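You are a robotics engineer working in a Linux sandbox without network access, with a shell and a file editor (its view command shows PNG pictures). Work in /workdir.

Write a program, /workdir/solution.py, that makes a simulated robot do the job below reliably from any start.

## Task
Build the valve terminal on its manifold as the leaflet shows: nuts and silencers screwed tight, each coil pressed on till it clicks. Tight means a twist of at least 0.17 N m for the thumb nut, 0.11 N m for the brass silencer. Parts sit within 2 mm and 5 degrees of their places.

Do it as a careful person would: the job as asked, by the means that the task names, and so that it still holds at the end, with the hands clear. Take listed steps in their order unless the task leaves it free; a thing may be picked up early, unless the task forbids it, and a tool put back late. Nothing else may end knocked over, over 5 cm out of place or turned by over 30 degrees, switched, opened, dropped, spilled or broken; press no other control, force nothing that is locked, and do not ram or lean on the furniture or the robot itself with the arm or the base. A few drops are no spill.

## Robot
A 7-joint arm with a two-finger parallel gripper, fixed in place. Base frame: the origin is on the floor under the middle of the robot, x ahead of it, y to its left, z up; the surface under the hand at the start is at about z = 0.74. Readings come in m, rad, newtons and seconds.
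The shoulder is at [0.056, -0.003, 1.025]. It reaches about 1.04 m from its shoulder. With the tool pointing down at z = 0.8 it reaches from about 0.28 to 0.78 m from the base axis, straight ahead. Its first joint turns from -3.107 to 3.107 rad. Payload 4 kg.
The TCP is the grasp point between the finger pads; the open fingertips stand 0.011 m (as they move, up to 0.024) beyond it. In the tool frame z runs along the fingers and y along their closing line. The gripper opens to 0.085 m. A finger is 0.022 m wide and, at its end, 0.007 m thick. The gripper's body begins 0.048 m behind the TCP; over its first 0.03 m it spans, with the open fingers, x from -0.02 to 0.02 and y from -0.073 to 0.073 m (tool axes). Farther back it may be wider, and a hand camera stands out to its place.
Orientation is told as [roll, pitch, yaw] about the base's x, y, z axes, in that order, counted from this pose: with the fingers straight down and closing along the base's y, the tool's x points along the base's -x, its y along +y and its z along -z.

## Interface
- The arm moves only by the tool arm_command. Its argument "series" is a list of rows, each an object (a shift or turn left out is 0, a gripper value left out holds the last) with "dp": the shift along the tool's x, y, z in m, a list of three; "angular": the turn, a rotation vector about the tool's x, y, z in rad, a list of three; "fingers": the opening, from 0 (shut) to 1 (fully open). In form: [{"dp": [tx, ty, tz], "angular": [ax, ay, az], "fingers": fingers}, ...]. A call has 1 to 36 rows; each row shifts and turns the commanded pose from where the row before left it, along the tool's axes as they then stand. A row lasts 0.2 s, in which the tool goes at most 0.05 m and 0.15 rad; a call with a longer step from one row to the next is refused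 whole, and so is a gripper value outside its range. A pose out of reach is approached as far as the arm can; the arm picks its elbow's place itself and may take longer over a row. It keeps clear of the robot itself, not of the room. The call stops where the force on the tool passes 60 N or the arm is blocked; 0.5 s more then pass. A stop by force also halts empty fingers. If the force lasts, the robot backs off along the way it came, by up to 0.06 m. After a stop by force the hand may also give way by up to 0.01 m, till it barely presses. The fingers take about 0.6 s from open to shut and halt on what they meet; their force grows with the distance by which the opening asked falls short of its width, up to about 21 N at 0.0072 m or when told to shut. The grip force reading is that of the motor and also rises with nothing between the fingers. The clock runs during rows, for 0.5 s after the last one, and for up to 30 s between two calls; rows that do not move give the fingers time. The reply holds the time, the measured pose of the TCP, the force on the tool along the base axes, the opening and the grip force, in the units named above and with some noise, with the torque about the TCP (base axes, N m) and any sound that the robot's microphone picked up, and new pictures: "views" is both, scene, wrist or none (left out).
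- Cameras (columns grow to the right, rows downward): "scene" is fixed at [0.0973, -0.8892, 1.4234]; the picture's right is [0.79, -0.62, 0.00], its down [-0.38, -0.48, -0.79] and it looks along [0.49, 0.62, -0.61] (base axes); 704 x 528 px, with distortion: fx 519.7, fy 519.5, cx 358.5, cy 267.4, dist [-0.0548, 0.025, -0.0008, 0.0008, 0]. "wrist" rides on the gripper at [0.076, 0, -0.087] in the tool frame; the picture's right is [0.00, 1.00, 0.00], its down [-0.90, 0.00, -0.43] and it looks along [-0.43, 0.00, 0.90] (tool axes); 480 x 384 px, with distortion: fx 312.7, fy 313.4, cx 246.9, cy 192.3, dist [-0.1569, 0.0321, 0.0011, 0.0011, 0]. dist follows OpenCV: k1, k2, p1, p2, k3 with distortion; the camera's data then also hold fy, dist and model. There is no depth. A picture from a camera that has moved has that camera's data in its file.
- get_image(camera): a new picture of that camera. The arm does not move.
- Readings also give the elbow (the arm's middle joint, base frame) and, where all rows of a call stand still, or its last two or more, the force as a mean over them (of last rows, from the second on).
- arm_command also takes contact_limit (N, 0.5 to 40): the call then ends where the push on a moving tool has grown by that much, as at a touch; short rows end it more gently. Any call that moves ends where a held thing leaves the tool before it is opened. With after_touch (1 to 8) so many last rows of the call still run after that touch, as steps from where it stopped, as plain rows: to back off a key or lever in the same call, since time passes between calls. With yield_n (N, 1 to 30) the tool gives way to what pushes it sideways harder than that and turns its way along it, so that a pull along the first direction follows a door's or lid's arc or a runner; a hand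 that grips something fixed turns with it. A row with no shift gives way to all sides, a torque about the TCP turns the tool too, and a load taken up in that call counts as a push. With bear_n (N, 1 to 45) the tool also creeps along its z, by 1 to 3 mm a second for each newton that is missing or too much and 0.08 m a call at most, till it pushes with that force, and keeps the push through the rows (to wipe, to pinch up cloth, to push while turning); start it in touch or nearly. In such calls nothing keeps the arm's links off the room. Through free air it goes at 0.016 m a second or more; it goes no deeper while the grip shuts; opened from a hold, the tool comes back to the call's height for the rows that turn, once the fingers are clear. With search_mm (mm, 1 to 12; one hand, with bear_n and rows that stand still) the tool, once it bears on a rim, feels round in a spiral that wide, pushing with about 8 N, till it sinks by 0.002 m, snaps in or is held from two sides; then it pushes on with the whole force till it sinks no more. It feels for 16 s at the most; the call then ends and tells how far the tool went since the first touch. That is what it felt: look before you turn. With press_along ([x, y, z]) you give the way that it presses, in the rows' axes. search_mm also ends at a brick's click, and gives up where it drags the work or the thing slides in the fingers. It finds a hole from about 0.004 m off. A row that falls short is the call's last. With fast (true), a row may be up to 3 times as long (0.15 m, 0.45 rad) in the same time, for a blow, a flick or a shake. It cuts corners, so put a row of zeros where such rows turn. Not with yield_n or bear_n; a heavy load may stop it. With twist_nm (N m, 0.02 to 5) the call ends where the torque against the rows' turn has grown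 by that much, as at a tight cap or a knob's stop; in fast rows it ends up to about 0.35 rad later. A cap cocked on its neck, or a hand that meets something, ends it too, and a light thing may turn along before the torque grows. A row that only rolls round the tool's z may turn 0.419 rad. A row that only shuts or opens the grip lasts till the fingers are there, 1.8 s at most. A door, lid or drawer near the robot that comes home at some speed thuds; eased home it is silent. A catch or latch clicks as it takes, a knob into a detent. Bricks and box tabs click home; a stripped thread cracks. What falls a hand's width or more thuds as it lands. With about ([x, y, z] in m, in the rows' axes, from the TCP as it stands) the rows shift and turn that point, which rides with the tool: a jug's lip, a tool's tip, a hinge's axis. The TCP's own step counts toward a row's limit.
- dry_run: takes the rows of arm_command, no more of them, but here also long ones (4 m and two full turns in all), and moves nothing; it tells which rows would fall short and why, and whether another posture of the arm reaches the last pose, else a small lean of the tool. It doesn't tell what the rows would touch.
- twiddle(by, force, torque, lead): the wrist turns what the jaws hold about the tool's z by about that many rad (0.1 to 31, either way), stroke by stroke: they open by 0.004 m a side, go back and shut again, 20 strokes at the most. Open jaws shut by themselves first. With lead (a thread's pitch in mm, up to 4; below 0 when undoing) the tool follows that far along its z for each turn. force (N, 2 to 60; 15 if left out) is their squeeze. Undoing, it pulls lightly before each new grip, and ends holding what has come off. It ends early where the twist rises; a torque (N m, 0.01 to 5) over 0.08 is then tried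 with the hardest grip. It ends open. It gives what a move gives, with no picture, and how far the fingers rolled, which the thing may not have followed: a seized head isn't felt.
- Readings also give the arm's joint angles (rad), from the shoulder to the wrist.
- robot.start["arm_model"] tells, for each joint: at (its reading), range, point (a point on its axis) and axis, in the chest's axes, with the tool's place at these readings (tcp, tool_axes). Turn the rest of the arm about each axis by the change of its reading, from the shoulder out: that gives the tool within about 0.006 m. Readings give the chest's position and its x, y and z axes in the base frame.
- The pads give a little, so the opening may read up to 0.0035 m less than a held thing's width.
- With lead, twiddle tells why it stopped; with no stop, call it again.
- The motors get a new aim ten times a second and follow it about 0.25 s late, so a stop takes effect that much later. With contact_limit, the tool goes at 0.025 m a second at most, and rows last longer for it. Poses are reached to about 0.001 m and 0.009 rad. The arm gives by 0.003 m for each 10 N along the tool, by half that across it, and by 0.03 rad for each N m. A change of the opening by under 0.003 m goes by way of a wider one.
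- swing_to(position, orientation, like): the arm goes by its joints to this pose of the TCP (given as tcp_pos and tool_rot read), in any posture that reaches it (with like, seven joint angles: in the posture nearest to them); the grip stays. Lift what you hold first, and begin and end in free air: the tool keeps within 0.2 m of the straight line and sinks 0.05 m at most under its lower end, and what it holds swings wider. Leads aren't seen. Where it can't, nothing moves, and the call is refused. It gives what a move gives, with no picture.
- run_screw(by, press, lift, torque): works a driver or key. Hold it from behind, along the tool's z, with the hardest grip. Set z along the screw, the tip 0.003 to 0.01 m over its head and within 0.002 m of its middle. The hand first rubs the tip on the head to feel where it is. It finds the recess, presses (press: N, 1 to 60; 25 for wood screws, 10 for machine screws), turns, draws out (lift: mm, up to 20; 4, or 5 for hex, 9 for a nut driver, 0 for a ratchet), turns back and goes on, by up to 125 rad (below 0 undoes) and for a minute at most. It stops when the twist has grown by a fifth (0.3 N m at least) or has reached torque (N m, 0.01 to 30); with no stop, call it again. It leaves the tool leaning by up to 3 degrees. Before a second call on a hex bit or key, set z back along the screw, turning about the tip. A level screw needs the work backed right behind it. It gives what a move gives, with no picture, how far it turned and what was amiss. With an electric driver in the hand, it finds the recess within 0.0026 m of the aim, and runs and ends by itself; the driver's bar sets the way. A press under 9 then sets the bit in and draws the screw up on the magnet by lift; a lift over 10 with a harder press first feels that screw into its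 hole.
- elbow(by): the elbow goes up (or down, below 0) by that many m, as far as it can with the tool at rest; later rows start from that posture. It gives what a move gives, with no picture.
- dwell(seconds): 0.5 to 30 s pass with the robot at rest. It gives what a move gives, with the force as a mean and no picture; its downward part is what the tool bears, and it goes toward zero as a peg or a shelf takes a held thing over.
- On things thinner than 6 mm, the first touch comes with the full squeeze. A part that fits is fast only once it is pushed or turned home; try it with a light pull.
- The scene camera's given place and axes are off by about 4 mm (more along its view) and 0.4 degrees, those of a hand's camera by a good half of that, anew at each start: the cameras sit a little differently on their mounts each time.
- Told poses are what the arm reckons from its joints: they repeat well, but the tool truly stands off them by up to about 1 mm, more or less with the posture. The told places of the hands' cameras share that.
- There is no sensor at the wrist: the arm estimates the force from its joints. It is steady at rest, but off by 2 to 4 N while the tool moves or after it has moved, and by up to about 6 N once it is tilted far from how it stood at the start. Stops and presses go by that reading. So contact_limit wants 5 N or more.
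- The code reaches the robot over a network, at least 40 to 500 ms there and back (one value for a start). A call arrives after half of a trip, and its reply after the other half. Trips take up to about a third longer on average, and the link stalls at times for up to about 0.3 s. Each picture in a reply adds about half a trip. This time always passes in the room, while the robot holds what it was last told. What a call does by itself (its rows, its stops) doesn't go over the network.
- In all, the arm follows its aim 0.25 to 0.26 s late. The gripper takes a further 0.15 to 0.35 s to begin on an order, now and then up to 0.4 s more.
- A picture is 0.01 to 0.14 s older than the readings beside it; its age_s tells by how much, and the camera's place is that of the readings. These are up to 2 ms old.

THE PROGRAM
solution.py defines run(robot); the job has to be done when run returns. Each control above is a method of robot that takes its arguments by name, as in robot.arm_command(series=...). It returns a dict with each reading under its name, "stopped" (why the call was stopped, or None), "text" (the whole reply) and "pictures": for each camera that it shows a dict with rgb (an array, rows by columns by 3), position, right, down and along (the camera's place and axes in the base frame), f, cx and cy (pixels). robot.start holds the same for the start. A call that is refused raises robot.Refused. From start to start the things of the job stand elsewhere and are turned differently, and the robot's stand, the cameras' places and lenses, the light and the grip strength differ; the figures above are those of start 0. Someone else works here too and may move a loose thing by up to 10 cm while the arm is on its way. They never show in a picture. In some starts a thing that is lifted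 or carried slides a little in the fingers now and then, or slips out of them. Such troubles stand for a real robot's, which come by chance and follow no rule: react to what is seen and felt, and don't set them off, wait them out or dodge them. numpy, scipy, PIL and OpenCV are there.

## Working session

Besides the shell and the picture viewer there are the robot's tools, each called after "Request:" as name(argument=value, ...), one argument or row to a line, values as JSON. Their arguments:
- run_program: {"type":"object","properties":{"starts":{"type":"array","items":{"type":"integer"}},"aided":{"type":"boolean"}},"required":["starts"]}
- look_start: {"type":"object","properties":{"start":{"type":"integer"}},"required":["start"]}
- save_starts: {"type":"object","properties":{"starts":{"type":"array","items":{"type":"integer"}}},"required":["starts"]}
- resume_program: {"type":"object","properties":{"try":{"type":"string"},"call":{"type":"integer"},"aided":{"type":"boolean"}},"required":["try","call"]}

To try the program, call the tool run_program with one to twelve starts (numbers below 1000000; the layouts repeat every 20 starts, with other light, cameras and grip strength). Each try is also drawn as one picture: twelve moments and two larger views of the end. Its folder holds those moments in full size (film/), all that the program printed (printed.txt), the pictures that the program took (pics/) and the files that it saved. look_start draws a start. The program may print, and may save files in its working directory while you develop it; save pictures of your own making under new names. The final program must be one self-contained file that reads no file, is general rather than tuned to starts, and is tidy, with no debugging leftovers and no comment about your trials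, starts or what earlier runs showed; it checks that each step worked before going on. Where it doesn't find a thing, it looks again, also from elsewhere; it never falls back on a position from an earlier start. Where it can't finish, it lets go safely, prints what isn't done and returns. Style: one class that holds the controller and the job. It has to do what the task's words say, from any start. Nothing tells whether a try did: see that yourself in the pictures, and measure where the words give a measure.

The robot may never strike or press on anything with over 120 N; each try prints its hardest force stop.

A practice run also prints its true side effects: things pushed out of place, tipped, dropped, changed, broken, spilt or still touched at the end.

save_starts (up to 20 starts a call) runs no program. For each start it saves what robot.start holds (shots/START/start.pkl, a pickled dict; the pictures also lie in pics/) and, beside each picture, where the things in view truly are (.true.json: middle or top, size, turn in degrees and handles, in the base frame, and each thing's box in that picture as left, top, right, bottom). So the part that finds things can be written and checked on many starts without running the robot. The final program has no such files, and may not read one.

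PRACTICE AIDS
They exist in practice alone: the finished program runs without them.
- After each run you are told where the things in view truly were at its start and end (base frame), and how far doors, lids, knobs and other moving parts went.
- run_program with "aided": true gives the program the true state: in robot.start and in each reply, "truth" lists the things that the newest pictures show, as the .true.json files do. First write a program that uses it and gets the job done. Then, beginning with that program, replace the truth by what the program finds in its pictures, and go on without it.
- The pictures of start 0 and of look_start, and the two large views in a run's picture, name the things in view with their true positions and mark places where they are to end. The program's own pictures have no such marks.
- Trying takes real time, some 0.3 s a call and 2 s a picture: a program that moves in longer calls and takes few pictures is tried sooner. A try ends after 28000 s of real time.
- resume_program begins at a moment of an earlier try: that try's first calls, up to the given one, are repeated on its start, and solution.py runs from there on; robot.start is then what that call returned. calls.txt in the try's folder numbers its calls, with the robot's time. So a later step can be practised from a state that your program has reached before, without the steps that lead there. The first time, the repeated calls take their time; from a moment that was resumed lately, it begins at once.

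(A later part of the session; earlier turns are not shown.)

Request:
run_program(
  starts=[80,81,83,84,85,86,87,89,91,93,94,99],
  aided=true,
)

```text
start 80: the program ran to its end; ended at 2257 s after 1034 calls; force stops 0; side effects: none; picture: runs/024_start80/film.png
truly, at the start (base frame, m): seal plate middle [0.679, -0.097, 0.758], turned -90.0 degrees; seal plate middle [0.679, -0.14, 0.758], turned -90.0 degrees; seal plate middle [0.679, -0.183, 0.758], turned -90.0 degrees; seal plate middle [0.679, -0.226, 0.758], turned -90.0 degrees; seal plate middle [0.679, -0.269, 0.758], turned -90.0 degrees; blue valve middle [0.383, -0.09, 0.763], turned 145.0 degrees; red valve middle [0.398, 0.128, 0.763], turned -47.0 degrees; blanking block middle [0.447, 0.034, 0.757], turned 104.0 degrees; blue valve middle [0.767, 0.161, 0.763], turned 152.0 degrees; red valve middle [0.493, 0.113, 0.771], turned 125.0 degrees; clamp bar middle [0.595, -0.412, 0.762], turned 0.0 degrees; thumb nut middle [0.754, -0.572, 0.749], turned 130.0 degrees; thumb nut middle [0.497, -0.553, 0.757], turned -93.0 degrees; solenoid coil middle [0.785, -0.407, 0.753], turned 131.0 degrees; solenoid coil middle [0.644, -0.337, 0.753], turned -137.0 degrees; solenoid coil middle [0.33, -0.326, 0.753], turned 37.0 degrees
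truly, at the end (base frame, m): seal plate middle [0.56, -0.114, 0.776], turned 90.0 degrees; seal plate middle [0.56, -0.152, 0.776], turned -90.0 degrees; seal plate middle [0.56, -0.228, 0.776], turned -90.0 degrees; seal plate middle [0.56, -0.19, 0.776], turned -90.0 degrees; blue valve middle [0.56, -0.114, 0.801], turned -90.0 degrees; red valve middle [0.56, -0.266, 0.801], turned -90.0 degrees; blanking block middle [0.56, -0.19, 0.791], turned 90.0 degrees; blue valve middle [0.56, -0.228, 0.801], turned -90.0 degrees; red valve middle [0.56, -0.152, 0.801], turned -90.0 degrees; clamp bar middle [0.549, -0.19, 0.808], turned -90.0 degrees; thumb nut middle [0.55, -0.08, 0.821], turned 102.0 degrees; thumb nut middle [0.55, -0.3, 0.826], turned 162.0 degrees; solenoid coil middle [0.579, -0.266, 0.818], turned -20.0 degrees; solenoid coil middle [0.579, -0.228, 0.818], turned -60.0 degrees; solenoid coil middle [0.579, -0.114, 0.818], turned 85.0 degrees; solenoid coil middle [0.579, -0.152, 0.818], turned 34.0 degrees
                                                                                                                                                                                                                                                                                                                                                                                                                                                                                                                                                                                                                                                                                                                                                                                                                                                                                                                                                                                                                                                                                                                                                                                                                                                                                                                                                                                                        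                                                                                                                                                                                                                                                                                                                                                                                                                                                                                                                                                                                                                                                                                                                                                                                                                                                                                                                                                                                                                                                                                                                                                                            
[] [] 16 drops

start 81: the program ran to its end; ended at 2067 s after 1026 calls; force stops 0; side effects: none; picture: runs/024_start81/film.png
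truly, at the start (base frame, m): seal plate middle [0.693, 0.243, 0.758], turned -92.0 degrees; seal plate middle [0.691, 0.2, 0.758], turned -92.0 degrees; seal plate middle [0.69, 0.157, 0.758], turned -92.0 degrees; seal plate middle [0.689, 0.114, 0.758], turned -92.0 degrees; seal plate middle [0.688, 0.071, 0.758], turned -92.0 degrees; blue valve middle [0.502, 0.55, 0.768], turned 35.0 degrees; red valve middle [0.447, 0.285, 0.763], turned 79.0 degrees; blanking block middle [0.598, 0.35, 0.761], turned 41.0 degrees; blue valve middle [0.578, 0.58, 0.763], turned -85.0 degrees; red valve middle [0.682, 0.392, 0.769], turned -32.0 degrees; clamp bar middle [0.595, -0.066, 0.762], turned -1.0 degrees; thumb nut middle [0.398, -0.223, 0.749], turned 10.0 degrees; thumb nut middle [0.75, -0.168, 0.749], turned 99.0 degrees; solenoid coil middle [0.647, -0.1, 0.761], turned -37.0 degrees; solenoid coil middle [0.373, -0.142, 0.753], turned 112.0 degrees; solenoid coil middle [0.522, -0.029, 0.755], turned -132.0 degrees
truly, at the end (base frame, m): seal plate middle [0.56, 0.236, 0.776], turned -90.0 degrees; seal plate middle [0.56, 0.198, 0.776], turned -90.0 degrees; seal plate middle [0.56, 0.16, 0.776], turned -90.0 degrees; seal plate middle [0.56, 0.122, 0.776], turned -90.0 degrees; seal plate middle [0.56, 0.084, 0.776], turned -90.0 degrees; blue valve middle [0.56, 0.236, 0.801], turned -90.0 degrees; red valve middle [0.56, 0.084, 0.801], turned -91.0 degrees; blanking block middle [0.56, 0.16, 0.791], turned 90.0 degrees; blue valve middle [0.56, 0.122, 0.801], turned -90.0 degrees; red valve middle [0.56, 0.198, 0.801], turned -90.0 degrees; clamp bar middle [0.55, 0.16, 0.808], turned 90.0 degrees; thumb nut middle [0.55, 0.27, 0.826], turned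 -155.0 degrees; thumb nut middle [0.55, 0.05, 0.826], turned -31.0 degrees; solenoid coil middle [0.579, 0.236, 0.818], turned -51.0 degrees; solenoid coil middle [0.579, 0.122, 0.818], turned 129.0 degrees; solenoid coil middle [0.579, 0.084, 0.818], turned -144.0 degrees
                                                                                                                                                                                                                                                                                                                                                                                                                                                                                                                                                                                                                                                                                                                                                                                                                                                                                                                                                                                                                                                                                                                                                                                                                                                                                                                                                                                                                                                                                                                                                                                                                                                                                                                                                                                                                                                                                                                                                                                                                                                                                                                                                                                                             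                                                                                                                                                                                                                                                                                                                                                                       
[] [] 14 drops

start 83: the program ran to its end; ended at 1544 s after 900 calls; force stops 0; side effects: none; picture: runs/024_start83/film.png
truly, at the start (base frame, m): seal plate middle [0.695, 0.324, 0.758], turned -90.0 degrees; seal plate middle [0.696, 0.281, 0.758], turned -90.0 degrees; seal plate middle [0.696, 0.238, 0.758], turned -90.0 degrees; seal plate middle [0.696, 0.195, 0.758], turned -90.0 degrees; seal plate middle [0.697, 0.152, 0.758], turned -90.0 degrees; blue valve middle [0.686, 0.591, 0.763], turned -98.0 degrees; red valve middle [0.39, 0.387, 0.763], turned 157.0 degrees; blanking block middle [0.546, 0.46, 0.761], turned -171.0 degrees; blue valve middle [0.536, 0.541, 0.771], turned -165.0 degrees; red valve middle [0.438, 0.225, 0.763], turned 154.0 degrees; clamp bar middle [0.595, -0.012, 0.762], turned 0.0 degrees; thumb nut middle [0.716, -0.189, 0.752], turned -178.0 degrees; thumb nut middle [0.391, -0.114, 0.749], turned -58.0 degrees; solenoid coil middle [0.457, -0.197, 0.753], turned 0.0 degrees; solenoid coil middle [0.803, -0.125, 0.753], turned 10.0 degrees; solenoid coil middle [0.568, 0.019, 0.756], turned -47.0 degrees
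truly, at the end (base frame, m): seal plate middle [0.56, 0.135, 0.776], turned 90.0 degrees; seal plate middle [0.56, 0.248, 0.776], turned -90.0 degrees; seal plate middle [0.56, 0.21, 0.776], turned -90.0 degrees; seal plate middle [0.56, 0.172, 0.776], turned -90.0 degrees; blue valve middle [0.56, 0.172, 0.801], turned -90.0 degrees; red valve middle [0.56, 0.135, 0.801], turned -90.0 degrees; blanking block middle [0.56, 0.211, 0.791], turned 90.0 degrees; blue valve middle [0.559, 0.286, 0.801], turned -90.0 degrees; red valve middle [0.56, 0.248, 0.801], turned -90.0 degrees; clamp bar middle [0.55, 0.211, 0.808], turned 90.0 degrees; thumb nut middle [0.55, 0.32, 0.826], turned 74.0 degrees; thumb nut middle [0.55, 0.1, 0.826], turned -38.0 degrees; solenoid coil middle [0.579, 0.248, 0.818], turned 86.0 degrees; solenoid coil middle [0.579, 0.135, 0.818], turned 86.0 degrees; solenoid coil middle [0.579, 0.172, 0.818], turned -171.0 degrees; solenoid coil middle [0.578, 0.286, 0.818], turned -23.0 degrees
                                                                                                                                                                                                                                                                                                                                                                                                                                                                                                                                                                                                                                                                                                                                                                                                                                                                                                                                                                                                                                                                                                                                                                                                                                                                                                                                                                                                                       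                                                                                                                                                                                                                                                                                                                                                                                                                                                                                                                                                                                                                                                                                                                                                                                                                                                                                                                                                                                                                                                                                                                                                             
[] [] 14 drops

start 84: the program ran to its end; ended at 1164 s after 633 calls; force stops 1, the hardest at 60 N; side effects: none; picture: runs/024_start84/film.png
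truly, at the start (base frame, m): seal plate middle [0.691, 0.134, 0.758], turned -87.0 degrees; seal plate middle [0.694, 0.091, 0.758], turned -87.0 degrees; seal plate middle [0.696, 0.048, 0.758], turned -87.0 degrees; seal plate middle [0.699, 0.005, 0.758], turned -87.0 degrees; seal plate middle [0.701, -0.038, 0.758], turned -87.0 degrees; blue valve middle [0.433, 0.321, 0.763], turned -143.0 degrees; red valve middle [0.655, 0.511, 0.763], turned -107.0 degrees; blanking block middle [0.482, 0.433, 0.761], turned -102.0 degrees; blue valve middle [0.792, 0.411, 0.763], turned 84.0 degrees; red valve middle [0.686, 0.253, 0.763], turned 110.0 degrees; clamp bar middle [0.595, -0.112, 0.762], turned 0.0 degrees; thumb nut middle [0.592, -0.262, 0.757], turned -31.0 degrees; thumb nut middle [0.639, -0.196, 0.757], turned -167.0 degrees; solenoid coil middle [0.793, -0.245, 0.753], turned 75.0 degrees; solenoid coil middle [0.42, -0.269, 0.753], turned 93.0 degrees; solenoid coil middle [0.798, -0.201, 0.753], turned -118.0 degrees
truly, at the end (base frame, m): seal plate middle [0.56, 0.186, 0.776], turned -90.0 degrees; seal plate middle [0.56, 0.148, 0.776], turned -90.0 degrees; seal plate middle [0.56, 0.11, 0.776], turned -90.0 degrees; seal plate middle [0.56, 0.072, 0.776], turned -90.0 degrees; seal plate middle [0.56, 0.035, 0.776], turned -90.0 degrees; blue valve middle [0.56, 0.187, 0.801], turned -90.0 degrees; red valve middle [0.56, 0.034, 0.801], turned -90.0 degrees; blanking block middle [0.56, 0.11, 0.791], turned 90.0 degrees; blue valve middle [0.56, 0.073, 0.801], turned -90.0 degrees; red valve middle [0.56, 0.149, 0.801], turned -90.0 degrees; clamp bar middle [0.551, 0.11, 0.808], turned 90.0 degrees; thumb nut middle [0.55, 0.22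, 0.826], turned -145.0 degrees; thumb nut middle [0.55, 0.0, 0.826], turned 50.0 degrees; solenoid coil middle [0.579, 0.034, 0.818], turned 131.0 degrees; solenoid coil middle [0.579, 0.073, 0.818], turned 120.0 degrees; solenoid coil middle [0.579, 0.149, 0.818], turned -86.0 degrees
                                                                                                                                                                                                                                                                                                                                                                                                                                                                                                                                                                                                                                                                                                                                                                                                                                                                                                                                                                                                                                                                                                                                                                                                                                                                                                                                                                                                                                                                                                                                                                                                                                                                                                                                                                                                                                                                                                                                                                                                                                                                                                                                                                                                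                                                                                                                                                                                                                                                                                                                                                                                     
[] [] 9 drops

start 85: the program ran to its end; ended at 2059 s after 932 calls; force stops 0; side effects: none; picture: runs/024_start85/film.png
truly, at the start (base frame, m): seal plate middle [0.684, 0.317, 0.758], turned -91.0 degrees; seal plate middle [0.683, 0.274, 0.758], turned -91.0 degrees; seal plate middle [0.682, 0.231, 0.758], turned -91.0 degrees; seal plate middle [0.682, 0.188, 0.758], turned -91.0 degrees; seal plate middle [0.681, 0.145, 0.758], turned -91.0 degrees; blue valve middle [0.61, 0.474, 0.771], turned 103.0 degrees; red valve middle [0.341, 0.211, 0.763], turned 70.0 degrees; blanking block middle [0.646, 0.388, 0.757], turned 83.0 degrees; blue valve middle [0.722, 0.405, 0.763], turned -16.0 degrees; red valve middle [0.367, 0.53, 0.763], turned -119.0 degrees; clamp bar middle [0.595, -0.012, 0.762], turned 0.0 degrees; thumb nut middle [0.557, -0.059, 0.757], turned -147.0 degrees; thumb nut middle [0.42, -0.087, 0.749], turned 9.0 degrees; solenoid coil middle [0.636, -0.191, 0.753], turned -3.0 degrees; solenoid coil middle [0.42, -0.251, 0.753], turned -116.0 degrees; solenoid coil middle [0.762, -0.21, 0.753], turned 165.0 degrees
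truly, at the end (base frame, m): seal plate middle [0.56, 0.172, 0.776], turned -90.0 degrees; seal plate middle [0.56, 0.286, 0.776], turned 89.0 degrees; seal plate middle [0.56, 0.134, 0.776], turned -90.0 degrees; seal plate middle [0.56, 0.248, 0.776], turned -90.0 degrees; seal plate middle [0.56, 0.21, 0.776], turned -90.0 degrees; blue valve middle [0.56, 0.172, 0.801], turned -90.0 degrees; red valve middle [0.56, 0.248, 0.801], turned -90.0 degrees; blanking block middle [0.56, 0.21, 0.791], turned -90.0 degrees; blue valve middle [0.56, 0.286, 0.801], turned -90.0 degrees; red valve middle [0.56, 0.134, 0.801], turned -90.0 degrees; clamp bar middle [0.55, 0.211, 0.808], turned 90.0 degrees; thumb nut middle [0.55, 0.32, 0.826], turned 157.0 degrees; thumb nut middle [0.55, 0.1, 0.826], turned -120.0 degrees; solenoid coil middle [0.579, 0.248, 0.818], turned 81.0 degrees; solenoid coil middle [0.579, 0.172, 0.818], turned -79.0 degrees; solenoid coil middle [0.579, 0.134, 0.818], turned 110.0 degrees
                                                                                                                                                                                                                                                                                                                                                                                                                                                                                                                                                                                                                                                                                                                                                                                                                                                                                                                                                                                                                                                                                                                                                                                                                                                                                                                                                                                                                          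                                                                                                                                                                                                                                                                                                                                                                                                                                                                                                                                                                                                                                                                                                                                                                                                                                                                                                                                                                                                                                                                                                                                                          
[] [] 14 drops

start 86: the program ran to its end; ended at 1943 s after 1083 calls; force stops 0; side effects: none; picture: runs/024_start86/film.png
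truly, at the start (base frame, m): seal plate middle [0.683, 0.296, 0.758], turned -90.0 degrees; seal plate middle [0.683, 0.253, 0.758], turned -90.0 degrees; seal plate middle [0.683, 0.21, 0.758], turned -90.0 degrees; seal plate middle [0.683, 0.167, 0.758], turned -90.0 degrees; seal plate middle [0.683, 0.124, 0.758], turned -90.0 degrees; blue valve middle [0.486, 0.164, 0.768], turned -147.0 degrees; red valve middle [0.54, 0.586, 0.768], turned -30.0 degrees; blanking block middle [0.688, 0.573, 0.758], turned 17.0 degrees; blue valve middle [0.484, 0.451, 0.768], turned 134.0 degrees; red valve middle [0.426, 0.224, 0.763], turned -19.0 degrees; clamp bar middle [0.605, -0.004, 0.762], turned 1.0 degrees; thumb nut middle [0.505, 0.099, 0.757], turned 85.0 degrees; thumb nut middle [0.37, 0.212, 0.749], turned -99.0 degrees; solenoid coil middle [0.396, 0.086, 0.753], turned 24.0 degrees; solenoid coil middle [0.613, -0.048, 0.761], turned -61.0 degrees; solenoid coil middle [0.751, -0.046, 0.751], turned -87.0 degrees
truly, at the end (base frame, m): seal plate middle [0.56, 0.249, 0.776], turned -90.0 degrees; seal plate middle [0.56, 0.21, 0.776], turned 91.0 degrees; seal plate middle [0.56, 0.172, 0.776], turned -90.0 degrees; seal plate middle [0.56, 0.134, 0.776], turned -90.0 degrees; blue valve middle [0.56, 0.286, 0.801], turned -90.0 degrees; red valve middle [0.56, 0.248, 0.801], turned -90.0 degrees; blanking block middle [0.56, 0.211, 0.791], turned 90.0 degrees; blue valve middle [0.56, 0.172, 0.801], turned -90.0 degrees; red valve middle [0.56, 0.134, 0.801], turned -89.0 degrees; clamp bar middle [0.55, 0.21, 0.808], turned 90.0 degrees; thumb nut middle [0.55, 0.32, 0.826], turned 38.0 degrees; thumb nut middle [0.55, 0.1, 0.826], turned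 68.0 degrees; solenoid coil middle [0.579, 0.286, 0.818], turned 14.0 degrees; solenoid coil middle [0.579, 0.248, 0.818], turned -12.0 degrees; solenoid coil middle [0.579, 0.135, 0.818], turned 169.0 degrees; solenoid coil middle [0.579, 0.172, 0.818], turned -70.0 degrees
                                                                                                                                                                                                                                                                                                                                                                                                                                                                                                                                                                                                                                                                                                                                                                                                                                                                                                                                                                                                                                                                                                                                                                                                                                                                                                                                                                                                                                                                                                                                                                                                                                                                                                                                                                                                                                                                                                                                                                                                                                                                                                                                                                                                           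                                                                                                                                                                                                                                                                                                                                                                         
[] [] 15 drops

start 87: the program ran to its end; ended at 2040 s after 1193 calls; force stops 0; side effects: none; picture: runs/024_start87/film.png
truly, at the start (base frame, m): seal plate middle [0.682, 0.371, 0.758], turned -89.0 degrees; seal plate middle [0.682, 0.328, 0.758], turned -89.0 degrees; seal plate middle [0.682, 0.285, 0.758], turned -89.0 degrees; seal plate middle [0.683, 0.242, 0.758], turned -89.0 degrees; seal plate middle [0.683, 0.199, 0.758], turned -89.0 degrees; blue valve middle [0.476, 0.654, 0.763], turned 167.0 degrees; red valve middle [0.342, 0.542, 0.763], turned -72.0 degrees; blanking block middle [0.776, 0.532, 0.753], turned 154.0 degrees; blue valve middle [0.722, 0.455, 0.763], turned -1.0 degrees; red valve middle [0.484, 0.365, 0.768], turned 121.0 degrees; clamp bar middle [0.595, 0.038, 0.762], turned 0.0 degrees; thumb nut middle [0.398, 0.107, 0.749], turned 119.0 degrees; thumb nut middle [0.757, -0.141, 0.749], turned -129.0 degrees; solenoid coil middle [0.428, 0.227, 0.753], turned 26.0 degrees; solenoid coil middle [0.363, -0.04, 0.753], turned 52.0 degrees; solenoid coil middle [0.714, 0.139, 0.753], turned -67.0 degrees
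truly, at the end (base frame, m): seal plate middle [0.56, 0.336, 0.776], turned 90.0 degrees; seal plate middle [0.56, 0.298, 0.776], turned -90.0 degrees; seal plate middle [0.56, 0.26, 0.776], turned -90.0 degrees; blue valve middle [0.56, 0.336, 0.801], turned -90.0 degrees; red valve middle [0.56, 0.298, 0.801], turned -90.0 degrees; blanking block middle [0.56, 0.261, 0.791], turned 90.0 degrees; blue valve middle [0.56, 0.222, 0.801], turned -89.0 degrees; red valve middle [0.56, 0.184, 0.801], turned -90.0 degrees; clamp bar middle [0.549, 0.26, 0.808], turned 90.0 degrees; thumb nut middle [0.55, 0.15, 0.826], turned -38.0 degrees; thumb nut middle [0.55, 0.37, 0.826], turned 104.0 degrees; solenoid coil middle [0.579, 0.184, 0.818], turned 166.0 degrees; solenoid coil middle [0.579, 0.223, 0.818], turned 63.0 degrees; solenoid coil middle [0.579, 0.336, 0.818], turned -68.0 degrees; solenoid coil middle [0.579, 0.298, 0.818], turned 105.0 degrees; brass silencer middle [0.578, 0.112, 0.791], turned -32.0 degrees
                                                                                                                                                                                                                                                                                                                                                                                                                                                                                                                                                                                                                                                                                                                                                                                                                                                                                                                                                                                                                                                                                                                                                                                                                                                                                                                                                                                                                 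                                                                                                                                                                                                                                                                                                                                                                                                                                                                                                                                                                                                                                                                                                                                                                                                                                                                                                                                                                                                                                                                                                                                                                   
[] [] 12 drops

start 89: the program ran to its end; ended at 2201 s after 1137 calls; force stops 0; side effects: none; picture: runs/024_start89/film.png
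truly, at the start (base frame, m): seal plate middle [0.55, -0.486, 0.758], turned -134.0 degrees; seal plate middle [0.52, -0.517, 0.758], turned -134.0 degrees; seal plate middle [0.49, -0.548, 0.758], turned -134.0 degrees; seal plate middle [0.46, -0.579, 0.758], turned -134.0 degrees; seal plate middle [0.43, -0.609, 0.758], turned -134.0 degrees; blue valve middle [0.593, -0.118, 0.763], turned 114.0 degrees; red valve middle [0.633, -0.437, 0.763], turned -10.0 degrees; blanking block middle [0.767, -0.447, 0.753], turned 15.0 degrees; blue valve middle [0.723, -0.192, 0.763], turned -99.0 degrees; red valve middle [0.547, -0.256, 0.771], turned 140.0 degrees; clamp bar middle [0.271, -0.641, 0.762], turned -45.0 degrees; thumb nut middle [0.026, -0.563, 0.749], turned 51.0 degrees; thumb nut middle [0.118, -0.766, 0.749], turned -132.0 degrees; solenoid coil middle [-0.04, -0.636, 0.753], turned 106.0 degrees; solenoid coil middle [0.232, -0.798, 0.761], turned 20.0 degrees; solenoid coil middle [0.288, -0.398, 0.753], turned -15.0 degrees
truly, at the end (base frame, m): seal plate middle [0.457, -0.406, 0.776], turned -135.0 degrees; seal plate middle [0.429, -0.433, 0.776], turned -135.0 degrees; seal plate middle [0.403, -0.46, 0.776], turned -136.0 degrees; seal plate middle [0.376, -0.487, 0.776], turned -135.0 degrees; blue valve middle [0.376, -0.487, 0.801], turned -135.0 degrees; red valve middle [0.43, -0.433, 0.801], turned -136.0 degrees; blanking block middle [0.403, -0.46, 0.791], turned -135.0 degrees; blue valve middle [0.457, -0.406, 0.801], turned -135.0 degrees; red valve middle [0.349, -0.514, 0.801], turned -135.0 degrees; clamp bar middle [0.396, -0.453, 0.808], turned -135.0 degrees; thumb nut middle [0.318, -0.53, 0.826], turned -81.0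 degrees; thumb nut middle [0.474, -0.375, 0.826], turned 60.0 degrees; solenoid coil middle [0.39, -0.5, 0.818], turned -152.0 degrees; solenoid coil middle [0.443, -0.446, 0.818], turned 142.0 degrees; solenoid coil middle [0.362, -0.527, 0.818], turned -30.0 degrees; solenoid coil middle [0.47, -0.42, 0.818], turned -45.0 degrees
                                                                                                                                                                                                                                                                                                                                                                                                                                                                                                                                                                                                                                                                                                                                                                                                                                                                                                                                                                                                                                                                                                                                                                                                                                                                                                                                                                                                                                                                                                                                                                                                                                                                                                                                                                                                                                                                                                                                                                                                                                                                                                                                                 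                                                                                                                                                                                                                                                                                                                                                                                                                                   
[] [] 14 drops

start 91: the program ran to its end; ended at 2791 s after 1501 calls; force stops 0; side effects: none; picture: runs/024_start91/film.png
truly, at the start (base frame, m): seal plate middle [0.68, 0.275, 0.758], turned -86.0 degrees; seal plate middle [0.683, 0.232, 0.758], turned -86.0 degrees; seal plate middle [0.686, 0.189, 0.758], turned -86.0 degrees; seal plate middle [0.689, 0.146, 0.758], turned -86.0 degrees; seal plate middle [0.692, 0.103, 0.758], turned -86.0 degrees; blue valve middle [0.615, 0.609, 0.768], turned -67.0 degrees; red valve middle [0.697, 0.378, 0.763], turned 180.0 degrees; blanking block middle [0.455, 0.279, 0.753], turned 108.0 degrees; blue valve middle [0.482, 0.397, 0.768], turned -114.0 degrees; red valve middle [0.816, 0.452, 0.763], turned 5.0 degrees; clamp bar middle [0.615, -0.006, 0.762], turned 0.0 degrees; thumb nut middle [0.476, -0.151, 0.752], turned 92.0 degrees; thumb nut middle [0.405, 0.185, 0.749], turned 133.0 degrees; solenoid coil middle [0.476, 0.231, 0.751], turned 71.0 degrees; solenoid coil middle [0.488, 0.154, 0.751], turned -90.0 degrees; solenoid coil middle [0.47, -0.058, 0.751], turned 90.0 degrees
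truly, at the end (base frame, m): seal plate middle [0.56, 0.286, 0.776], turned 90.0 degrees; seal plate middle [0.56, 0.248, 0.776], turned -90.0 degrees; seal plate middle [0.56, 0.21, 0.776], turned -90.0 degrees; seal plate middle [0.56, 0.134, 0.776], turned -90.0 degrees; seal plate middle [0.56, 0.172, 0.776], turned -90.0 degrees; blue valve middle [0.56, 0.172, 0.801], turned -90.0 degrees; red valve middle [0.56, 0.134, 0.801], turned -90.0 degrees; blanking block middle [0.56, 0.211, 0.791], turned 90.0 degrees; blue valve middle [0.56, 0.286, 0.801], turned -90.0 degrees; red valve middle [0.56, 0.248, 0.801], turned -90.0 degrees; clamp bar middle [0.55, 0.209, 0.808], turned 90.0 degrees; thumb nut middle [0.55, 0.1, 0.826], turned -106.0 degrees; thumb nut middle [0.55, 0.32, 0.826], turned -132.0 degrees; solenoid coil middle [0.579, 0.286, 0.818], turned -91.0 degrees; solenoid coil middle [0.579, 0.172, 0.818], turned 9.0 degrees; solenoid coil middle [0.579, 0.248, 0.818], turned 143.0 degrees
                                                                                                                                                                                                                                                                                                                                                                                                                                                                                                                                                                                                                                                                                                                                                                                                                                                                                                                                                                                                                                                                                                                                                                                                                                                                                                                                                                                                                          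                                                                                                                                                                                                                                                                                                                                                                                                                                                                                                                                                                                                                                                                                                                                                                                                                                                                                                                                                                                                                                                                                                                                                   
['CRASH'] [] 14 drops

start 93: the program ran to its end; ended at 1810 s after 909 calls; force stops 0; side effects: none; picture: runs/024_start93/film.png
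truly, at the start (base frame, m): seal plate middle [0.733, 0.196, 0.758], turned -90.0 degrees; seal plate middle [0.733, 0.153, 0.758], turned -90.0 degrees; seal plate middle [0.733, 0.11, 0.758], turned -90.0 degrees; seal plate middle [0.733, 0.067, 0.758], turned -90.0 degrees; seal plate middle [0.733, 0.024, 0.758], turned -90.0 degrees; blue valve middle [0.593, 0.328, 0.771], turned 100.0 degrees; red valve middle [0.441, 0.092, 0.763], turned -41.0 degrees; blanking block middle [0.825, 0.361, 0.753], turned 108.0 degrees; blue valve middle [0.46, 0.223, 0.763], turned -97.0 degrees; red valve middle [0.591, 0.424, 0.771], turned 23.0 degrees; clamp bar middle [0.645, -0.112, 0.762], turned 0.0 degrees; thumb nut middle [0.576, -0.309, 0.749], turned -164.0 degrees; thumb nut middle [0.685, -0.309, 0.749], turned -63.0 degrees; solenoid coil middle [0.411, -0.189, 0.753], turned 114.0 degrees; solenoid coil middle [0.554, 0.059, 0.761], turned 146.0 degrees; solenoid coil middle [0.651, -0.15, 0.761], turned -13.0 degrees
truly, at the end (base frame, m): seal plate middle [0.61, 0.186, 0.776], turned -89.0 degrees; seal plate middle [0.61, 0.034, 0.776], turned -90.0 degrees; seal plate middle [0.61, 0.148, 0.776], turned -89.0 degrees; seal plate middle [0.61, 0.111, 0.776], turned -90.0 degrees; blue valve middle [0.61, 0.186, 0.801], turned -90.0 degrees; red valve middle [0.61, 0.148, 0.801], turned -89.0 degrees; blanking block middle [0.61, 0.111, 0.791], turned -90.0 degrees; blue valve middle [0.61, 0.073, 0.801], turned -90.0 degrees; red valve middle [0.61, 0.034, 0.801], turned -91.0 degrees; clamp bar middle [0.6, 0.11, 0.808], turned 90.0 degrees; thumb nut middle [0.6, 0.0, 0.826], turned 63.0 degrees; thumb nut middle [0.6, 0.22, 0.826], turned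 -178.0 degrees; solenoid coil middle [0.629, 0.149, 0.818], turned -154.0 degrees; solenoid coil middle [0.629, 0.073, 0.818], turned 64.0 degrees; solenoid coil middle [0.629, 0.186, 0.818], turned -4.0 degrees; solenoid coil middle [0.629, 0.034, 0.818], turned 4.0 degrees
                                                                                                                                                                                                                                                                                                                                                                                                                                                                                                                                                                                                                                                                                                                                                                                                                                                                                                                                                                                                                                                                                                                                                                                                                                                                                                                                                                                                                                                                                                                                                                                                                                                                                                                                                                                                                                                                                                                                                                                                                                                                                                                                                                                                           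                                                                                                                                                                                                                                                                                                                                                                         
[] [] 12 drops

start 94: the program ran to its end; ended at 2386 s after 1501 calls; force stops 0; side effects: none; picture: runs/024_start94/film.png
truly, at the start (base frame, m): seal plate middle [0.745, 0.256, 0.758], turned -94.0 degrees; seal plate middle [0.742, 0.213, 0.758], turned -94.0 degrees; seal plate middle [0.739, 0.17, 0.758], turned -94.0 degrees; seal plate middle [0.736, 0.127, 0.758], turned -94.0 degrees; seal plate middle [0.733, 0.084, 0.758], turned -94.0 degrees; blue valve middle [0.634, 0.508, 0.771], turned 0.0 degrees; red valve middle [0.46, 0.315, 0.763], turned -73.0 degrees; blanking block middle [0.767, 0.516, 0.761], turned -27.0 degrees; blue valve middle [0.488, 0.184, 0.763], turned 155.0 degrees; red valve middle [0.351, 0.364, 0.763], turned 36.0 degrees; clamp bar middle [0.645, -0.062, 0.762], turned 0.0 degrees; thumb nut middle [0.896, -0.095, 0.749], turned -13.0 degrees; thumb nut middle [0.447, 0.094, 0.749], turned -39.0 degrees; solenoid coil middle [0.53, 0.086, 0.751], turned -87.0 degrees; solenoid coil middle [0.898, -0.161, 0.753], turned -8.0 degrees; solenoid coil middle [0.442, -0.009, 0.753], turned -31.0 degrees
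truly, at the end (base frame, m): 
                                                                                                                                                                                                                                                                                                                                                                                                                                                                                                                                                                                                                                                                                                                                                                                                                                                                                                                                                                                                                                                                                                                                                                                                                                                                                                                                                                                                                                                                                                                                                                                                                                                                                                                                                                                                                                                                                                                                                                                                                                                                                                                                                                                                                                                                                                                                                                                                                                                            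                                                                    
['1229 no blanking block could be picked up', 'CRASH'] [] 12 drops

start 99: the program ran to its end; ended at 1947 s after 1014 calls; force stops 0; side effects: vt nut0 on the floor; picture: runs/024_start99/film.png
truly, at the start (base frame, m): seal plate middle [0.688, 0.34, 0.758], turned -87.0 degrees; seal plate middle [0.69, 0.297, 0.758], turned -87.0 degrees; seal plate middle [0.692, 0.255, 0.758], turned -87.0 degrees; seal plate middle [0.694, 0.212, 0.758], turned -87.0 degrees; seal plate middle [0.696, 0.169, 0.758], turned -87.0 degrees; blue valve middle [0.519, 0.509, 0.771], turned 160.0 degrees; red valve middle [0.812, 0.537, 0.763], turned 13.0 degrees; blanking block middle [0.374, 0.539, 0.753], turned -2.0 degrees; blue valve middle [0.697, 0.405, 0.763], turned 88.0 degrees; red valve middle [0.442, 0.32, 0.763], turned -52.0 degrees; clamp bar middle [0.605, 0.046, 0.762], turned 0.0 degrees; thumb nut middle [0.802, -0.009, 0.749], turned -162.0 degrees; thumb nut middle [0.674, -0.14, 0.749], turned -91.0 degrees; solenoid coil middle [0.326, 0.157, 0.753], turned 29.0 degrees; solenoid coil middle [0.316, 0.077, 0.753], turned 14.0 degrees; solenoid coil middle [0.64, 0.107, 0.751], turned 83.0 degrees
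truly, at the end (base frame, m): seal plate middle [0.56, 0.298, 0.776], turned -90.0 degrees; seal plate middle [0.56, 0.26, 0.776], turned -89.0 degrees; seal plate middle [0.56, 0.222, 0.776], turned -90.0 degrees; seal plate middle [0.56, 0.184, 0.776], turned 90.0 degrees; blue valve middle [0.56, 0.222, 0.801], turned -90.0 degrees; red valve middle [0.56, 0.184, 0.801], turned -90.0 degrees; blanking block middle [0.56, 0.26, 0.791], turned -90.0 degrees; blue valve middle [0.56, 0.336, 0.801], turned -90.0 degrees; red valve middle [0.56, 0.298, 0.801], turned -90.0 degrees; clamp bar middle [0.551, 0.26, 0.808], turned 90.0 degrees; thumb nut middle [0.55, 0.15, 0.826], turned -168.0 degrees; solenoid coil middle [0.579, 0.184, 0.818], turned 133.0 degrees; brass silencer middle [0.578, 0.112, 0.791], turned -137.0 degrees; fittings board middle [0.605, -0.022, 0.749], turned -90.0 degrees; seal rest middle [0.693, 0.254, 0.748], turned -87.0 degrees
                                                                                                                                                                                                                                                                                                                                                                                                                                                                                                                                                                                                                                                                                                                                                                                                                                                                                                                                                                                                                                                                                                                                                                                                                                                                                                                                                                                                                                                                                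                                                                                                                                                                                                                                                                                                                                                                                                                                                                                                                                                                                                                                                                                                                                                                                                                                                                                                                                                                                                                                                                        
['683 no thumb nut was found'] [] 15 drops
```

```bash
cd /workdir; wc -l src/*.py; ls runs | tail -15; cat dev/sab.py; cat dev/seg.sh dev/tr.sh
```

```text
  469 src/1_head.py
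  414 src/2_arm.py
  472 src/3_parts.py
  342 src/4_hand.py
  221 src/5_job.py
 1918 total
023_start77
023_start78
023_start79
024_start80
024_start81
024_start83
024_start84
024_start85
024_start86
024_start87
024_start89
024_start91
024_start93
024_start94
024_start99


class Dropper(Proxy):
    drop = None
    def arm_command(s, **a):
        go = Proxy.__getattr__(s, 'arm_command'); rows = a['series']
        if s.n > 1500: raise KeyboardInterrupt
        if s.drop is None or len(rows) < 3 or 'contact_limit' in a: return go(**a)
        rng, width = s.drop; s.drop = None
        k = int(rng.integers(max(len(rows) - 6, 0) if rng.random() < .5 else 0, len(rows) - 1))
        rows = [dict(r) for r in rows[:k + 3]]; rows[k]['fingers'] = min(1., (width + 12) / 85)
        go(series=rows); r = dict(go(series=[{'fingers': 0}])); r['stopped'] = 'dropped'
        return r
class Sab(Dev):
    drops = 0
    def _carry(s, goal):
        p = s.held
        if s.budget > 0 and s.rng.random() < .6:
            s.budget -= 1; s.robot.drop = s.rng, p.width; s.event('DROP', p.kind)
        ok = super()._carry(goal); s.robot.drop = None
        return ok
    def guarded(s, f, kind, *a):
        s.budget = 1 + (kind in ('clamp bar', 'blanking block'))
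        try: return f(*a)
        except RuntimeError as e:
            s.event('FAIL', kind, e); s.fails.append(f'{s.robot.n} {e}')
            if s.held: s._set_aside()
            if 'found' in str(e): s.parts.append(Record(kind=kind, pose=shift(0, 3000, 0), built=True, match=0))
            else:
                bad = s._choose(kind, s.station); bad.built = True
    def _lay(s, kind, seat): s.guarded(super()._lay, kind, kind, seat)
    def _press_on(s, seat): s.guarded(super()._press_on, 'solenoid coil', seat)
    def _screw_on(s, kind, seat):
        def quick():
            s._let_go(s._place(kind, seat, s._start_thread)).built = True; s.check(kind)
        s.guarded(quick, kind)
    def _tighten(s, *a, **k): pass
    def _search_bench(s, kind):
        s.event('SEARCH', kind)
        views = s._survey(); s._observe(views); s._discover(kind, views, fallen=True)
        if not s._loose(kind): raise RuntimeError(f"no {kind} was found")
def run(robot):
    np.set_printoptions(precision=2, suppress=True, linewidth=200)
    j = Sab(Dropper(robot)); j.rng = np.random.default_rng(int(np.asarray(robot.start['pictures']['scene']['rgb']).sum()) + SEED); j.fails = []
    try: main(j)
    except BaseException: traceback.print_exc(file=__import__('sys').stdout); j.fails.append('CRASH')
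    j.finish(); j.say('END', f'cpu {_time.process_time():.0f}'); print(' ' * 2600); print(j.fails, j.doubts, sum(e.count('DROP') for e in j.events), 'drops')
SEED = 2
#!/bin/bash
# seg.sh run from to : log lines with call numbers in range
python - "$@" <<'PY'
import sys,re
r,a,b=sys.argv[1],int(sys.argv[2]),int(sys.argv[3])
n=0
for l in open(f'/workdir/runs/{r}/printed.txt'):
    m=re.match(r'\s*(?:\[|! )(\d+)',l)
    if m: n=int(m.group(1))
    if a<=n<=b and l.strip(): print(l.rstrip()[:230])
PY
#!/bin/bash
awk -v a=$2 -v b=$3 '$1>=a && $1<=b' /workdir/runs/$1/trace.txt | cut -c1-210 | sed 's/arm_command/ac/; s/ j \[.*\]//'
```

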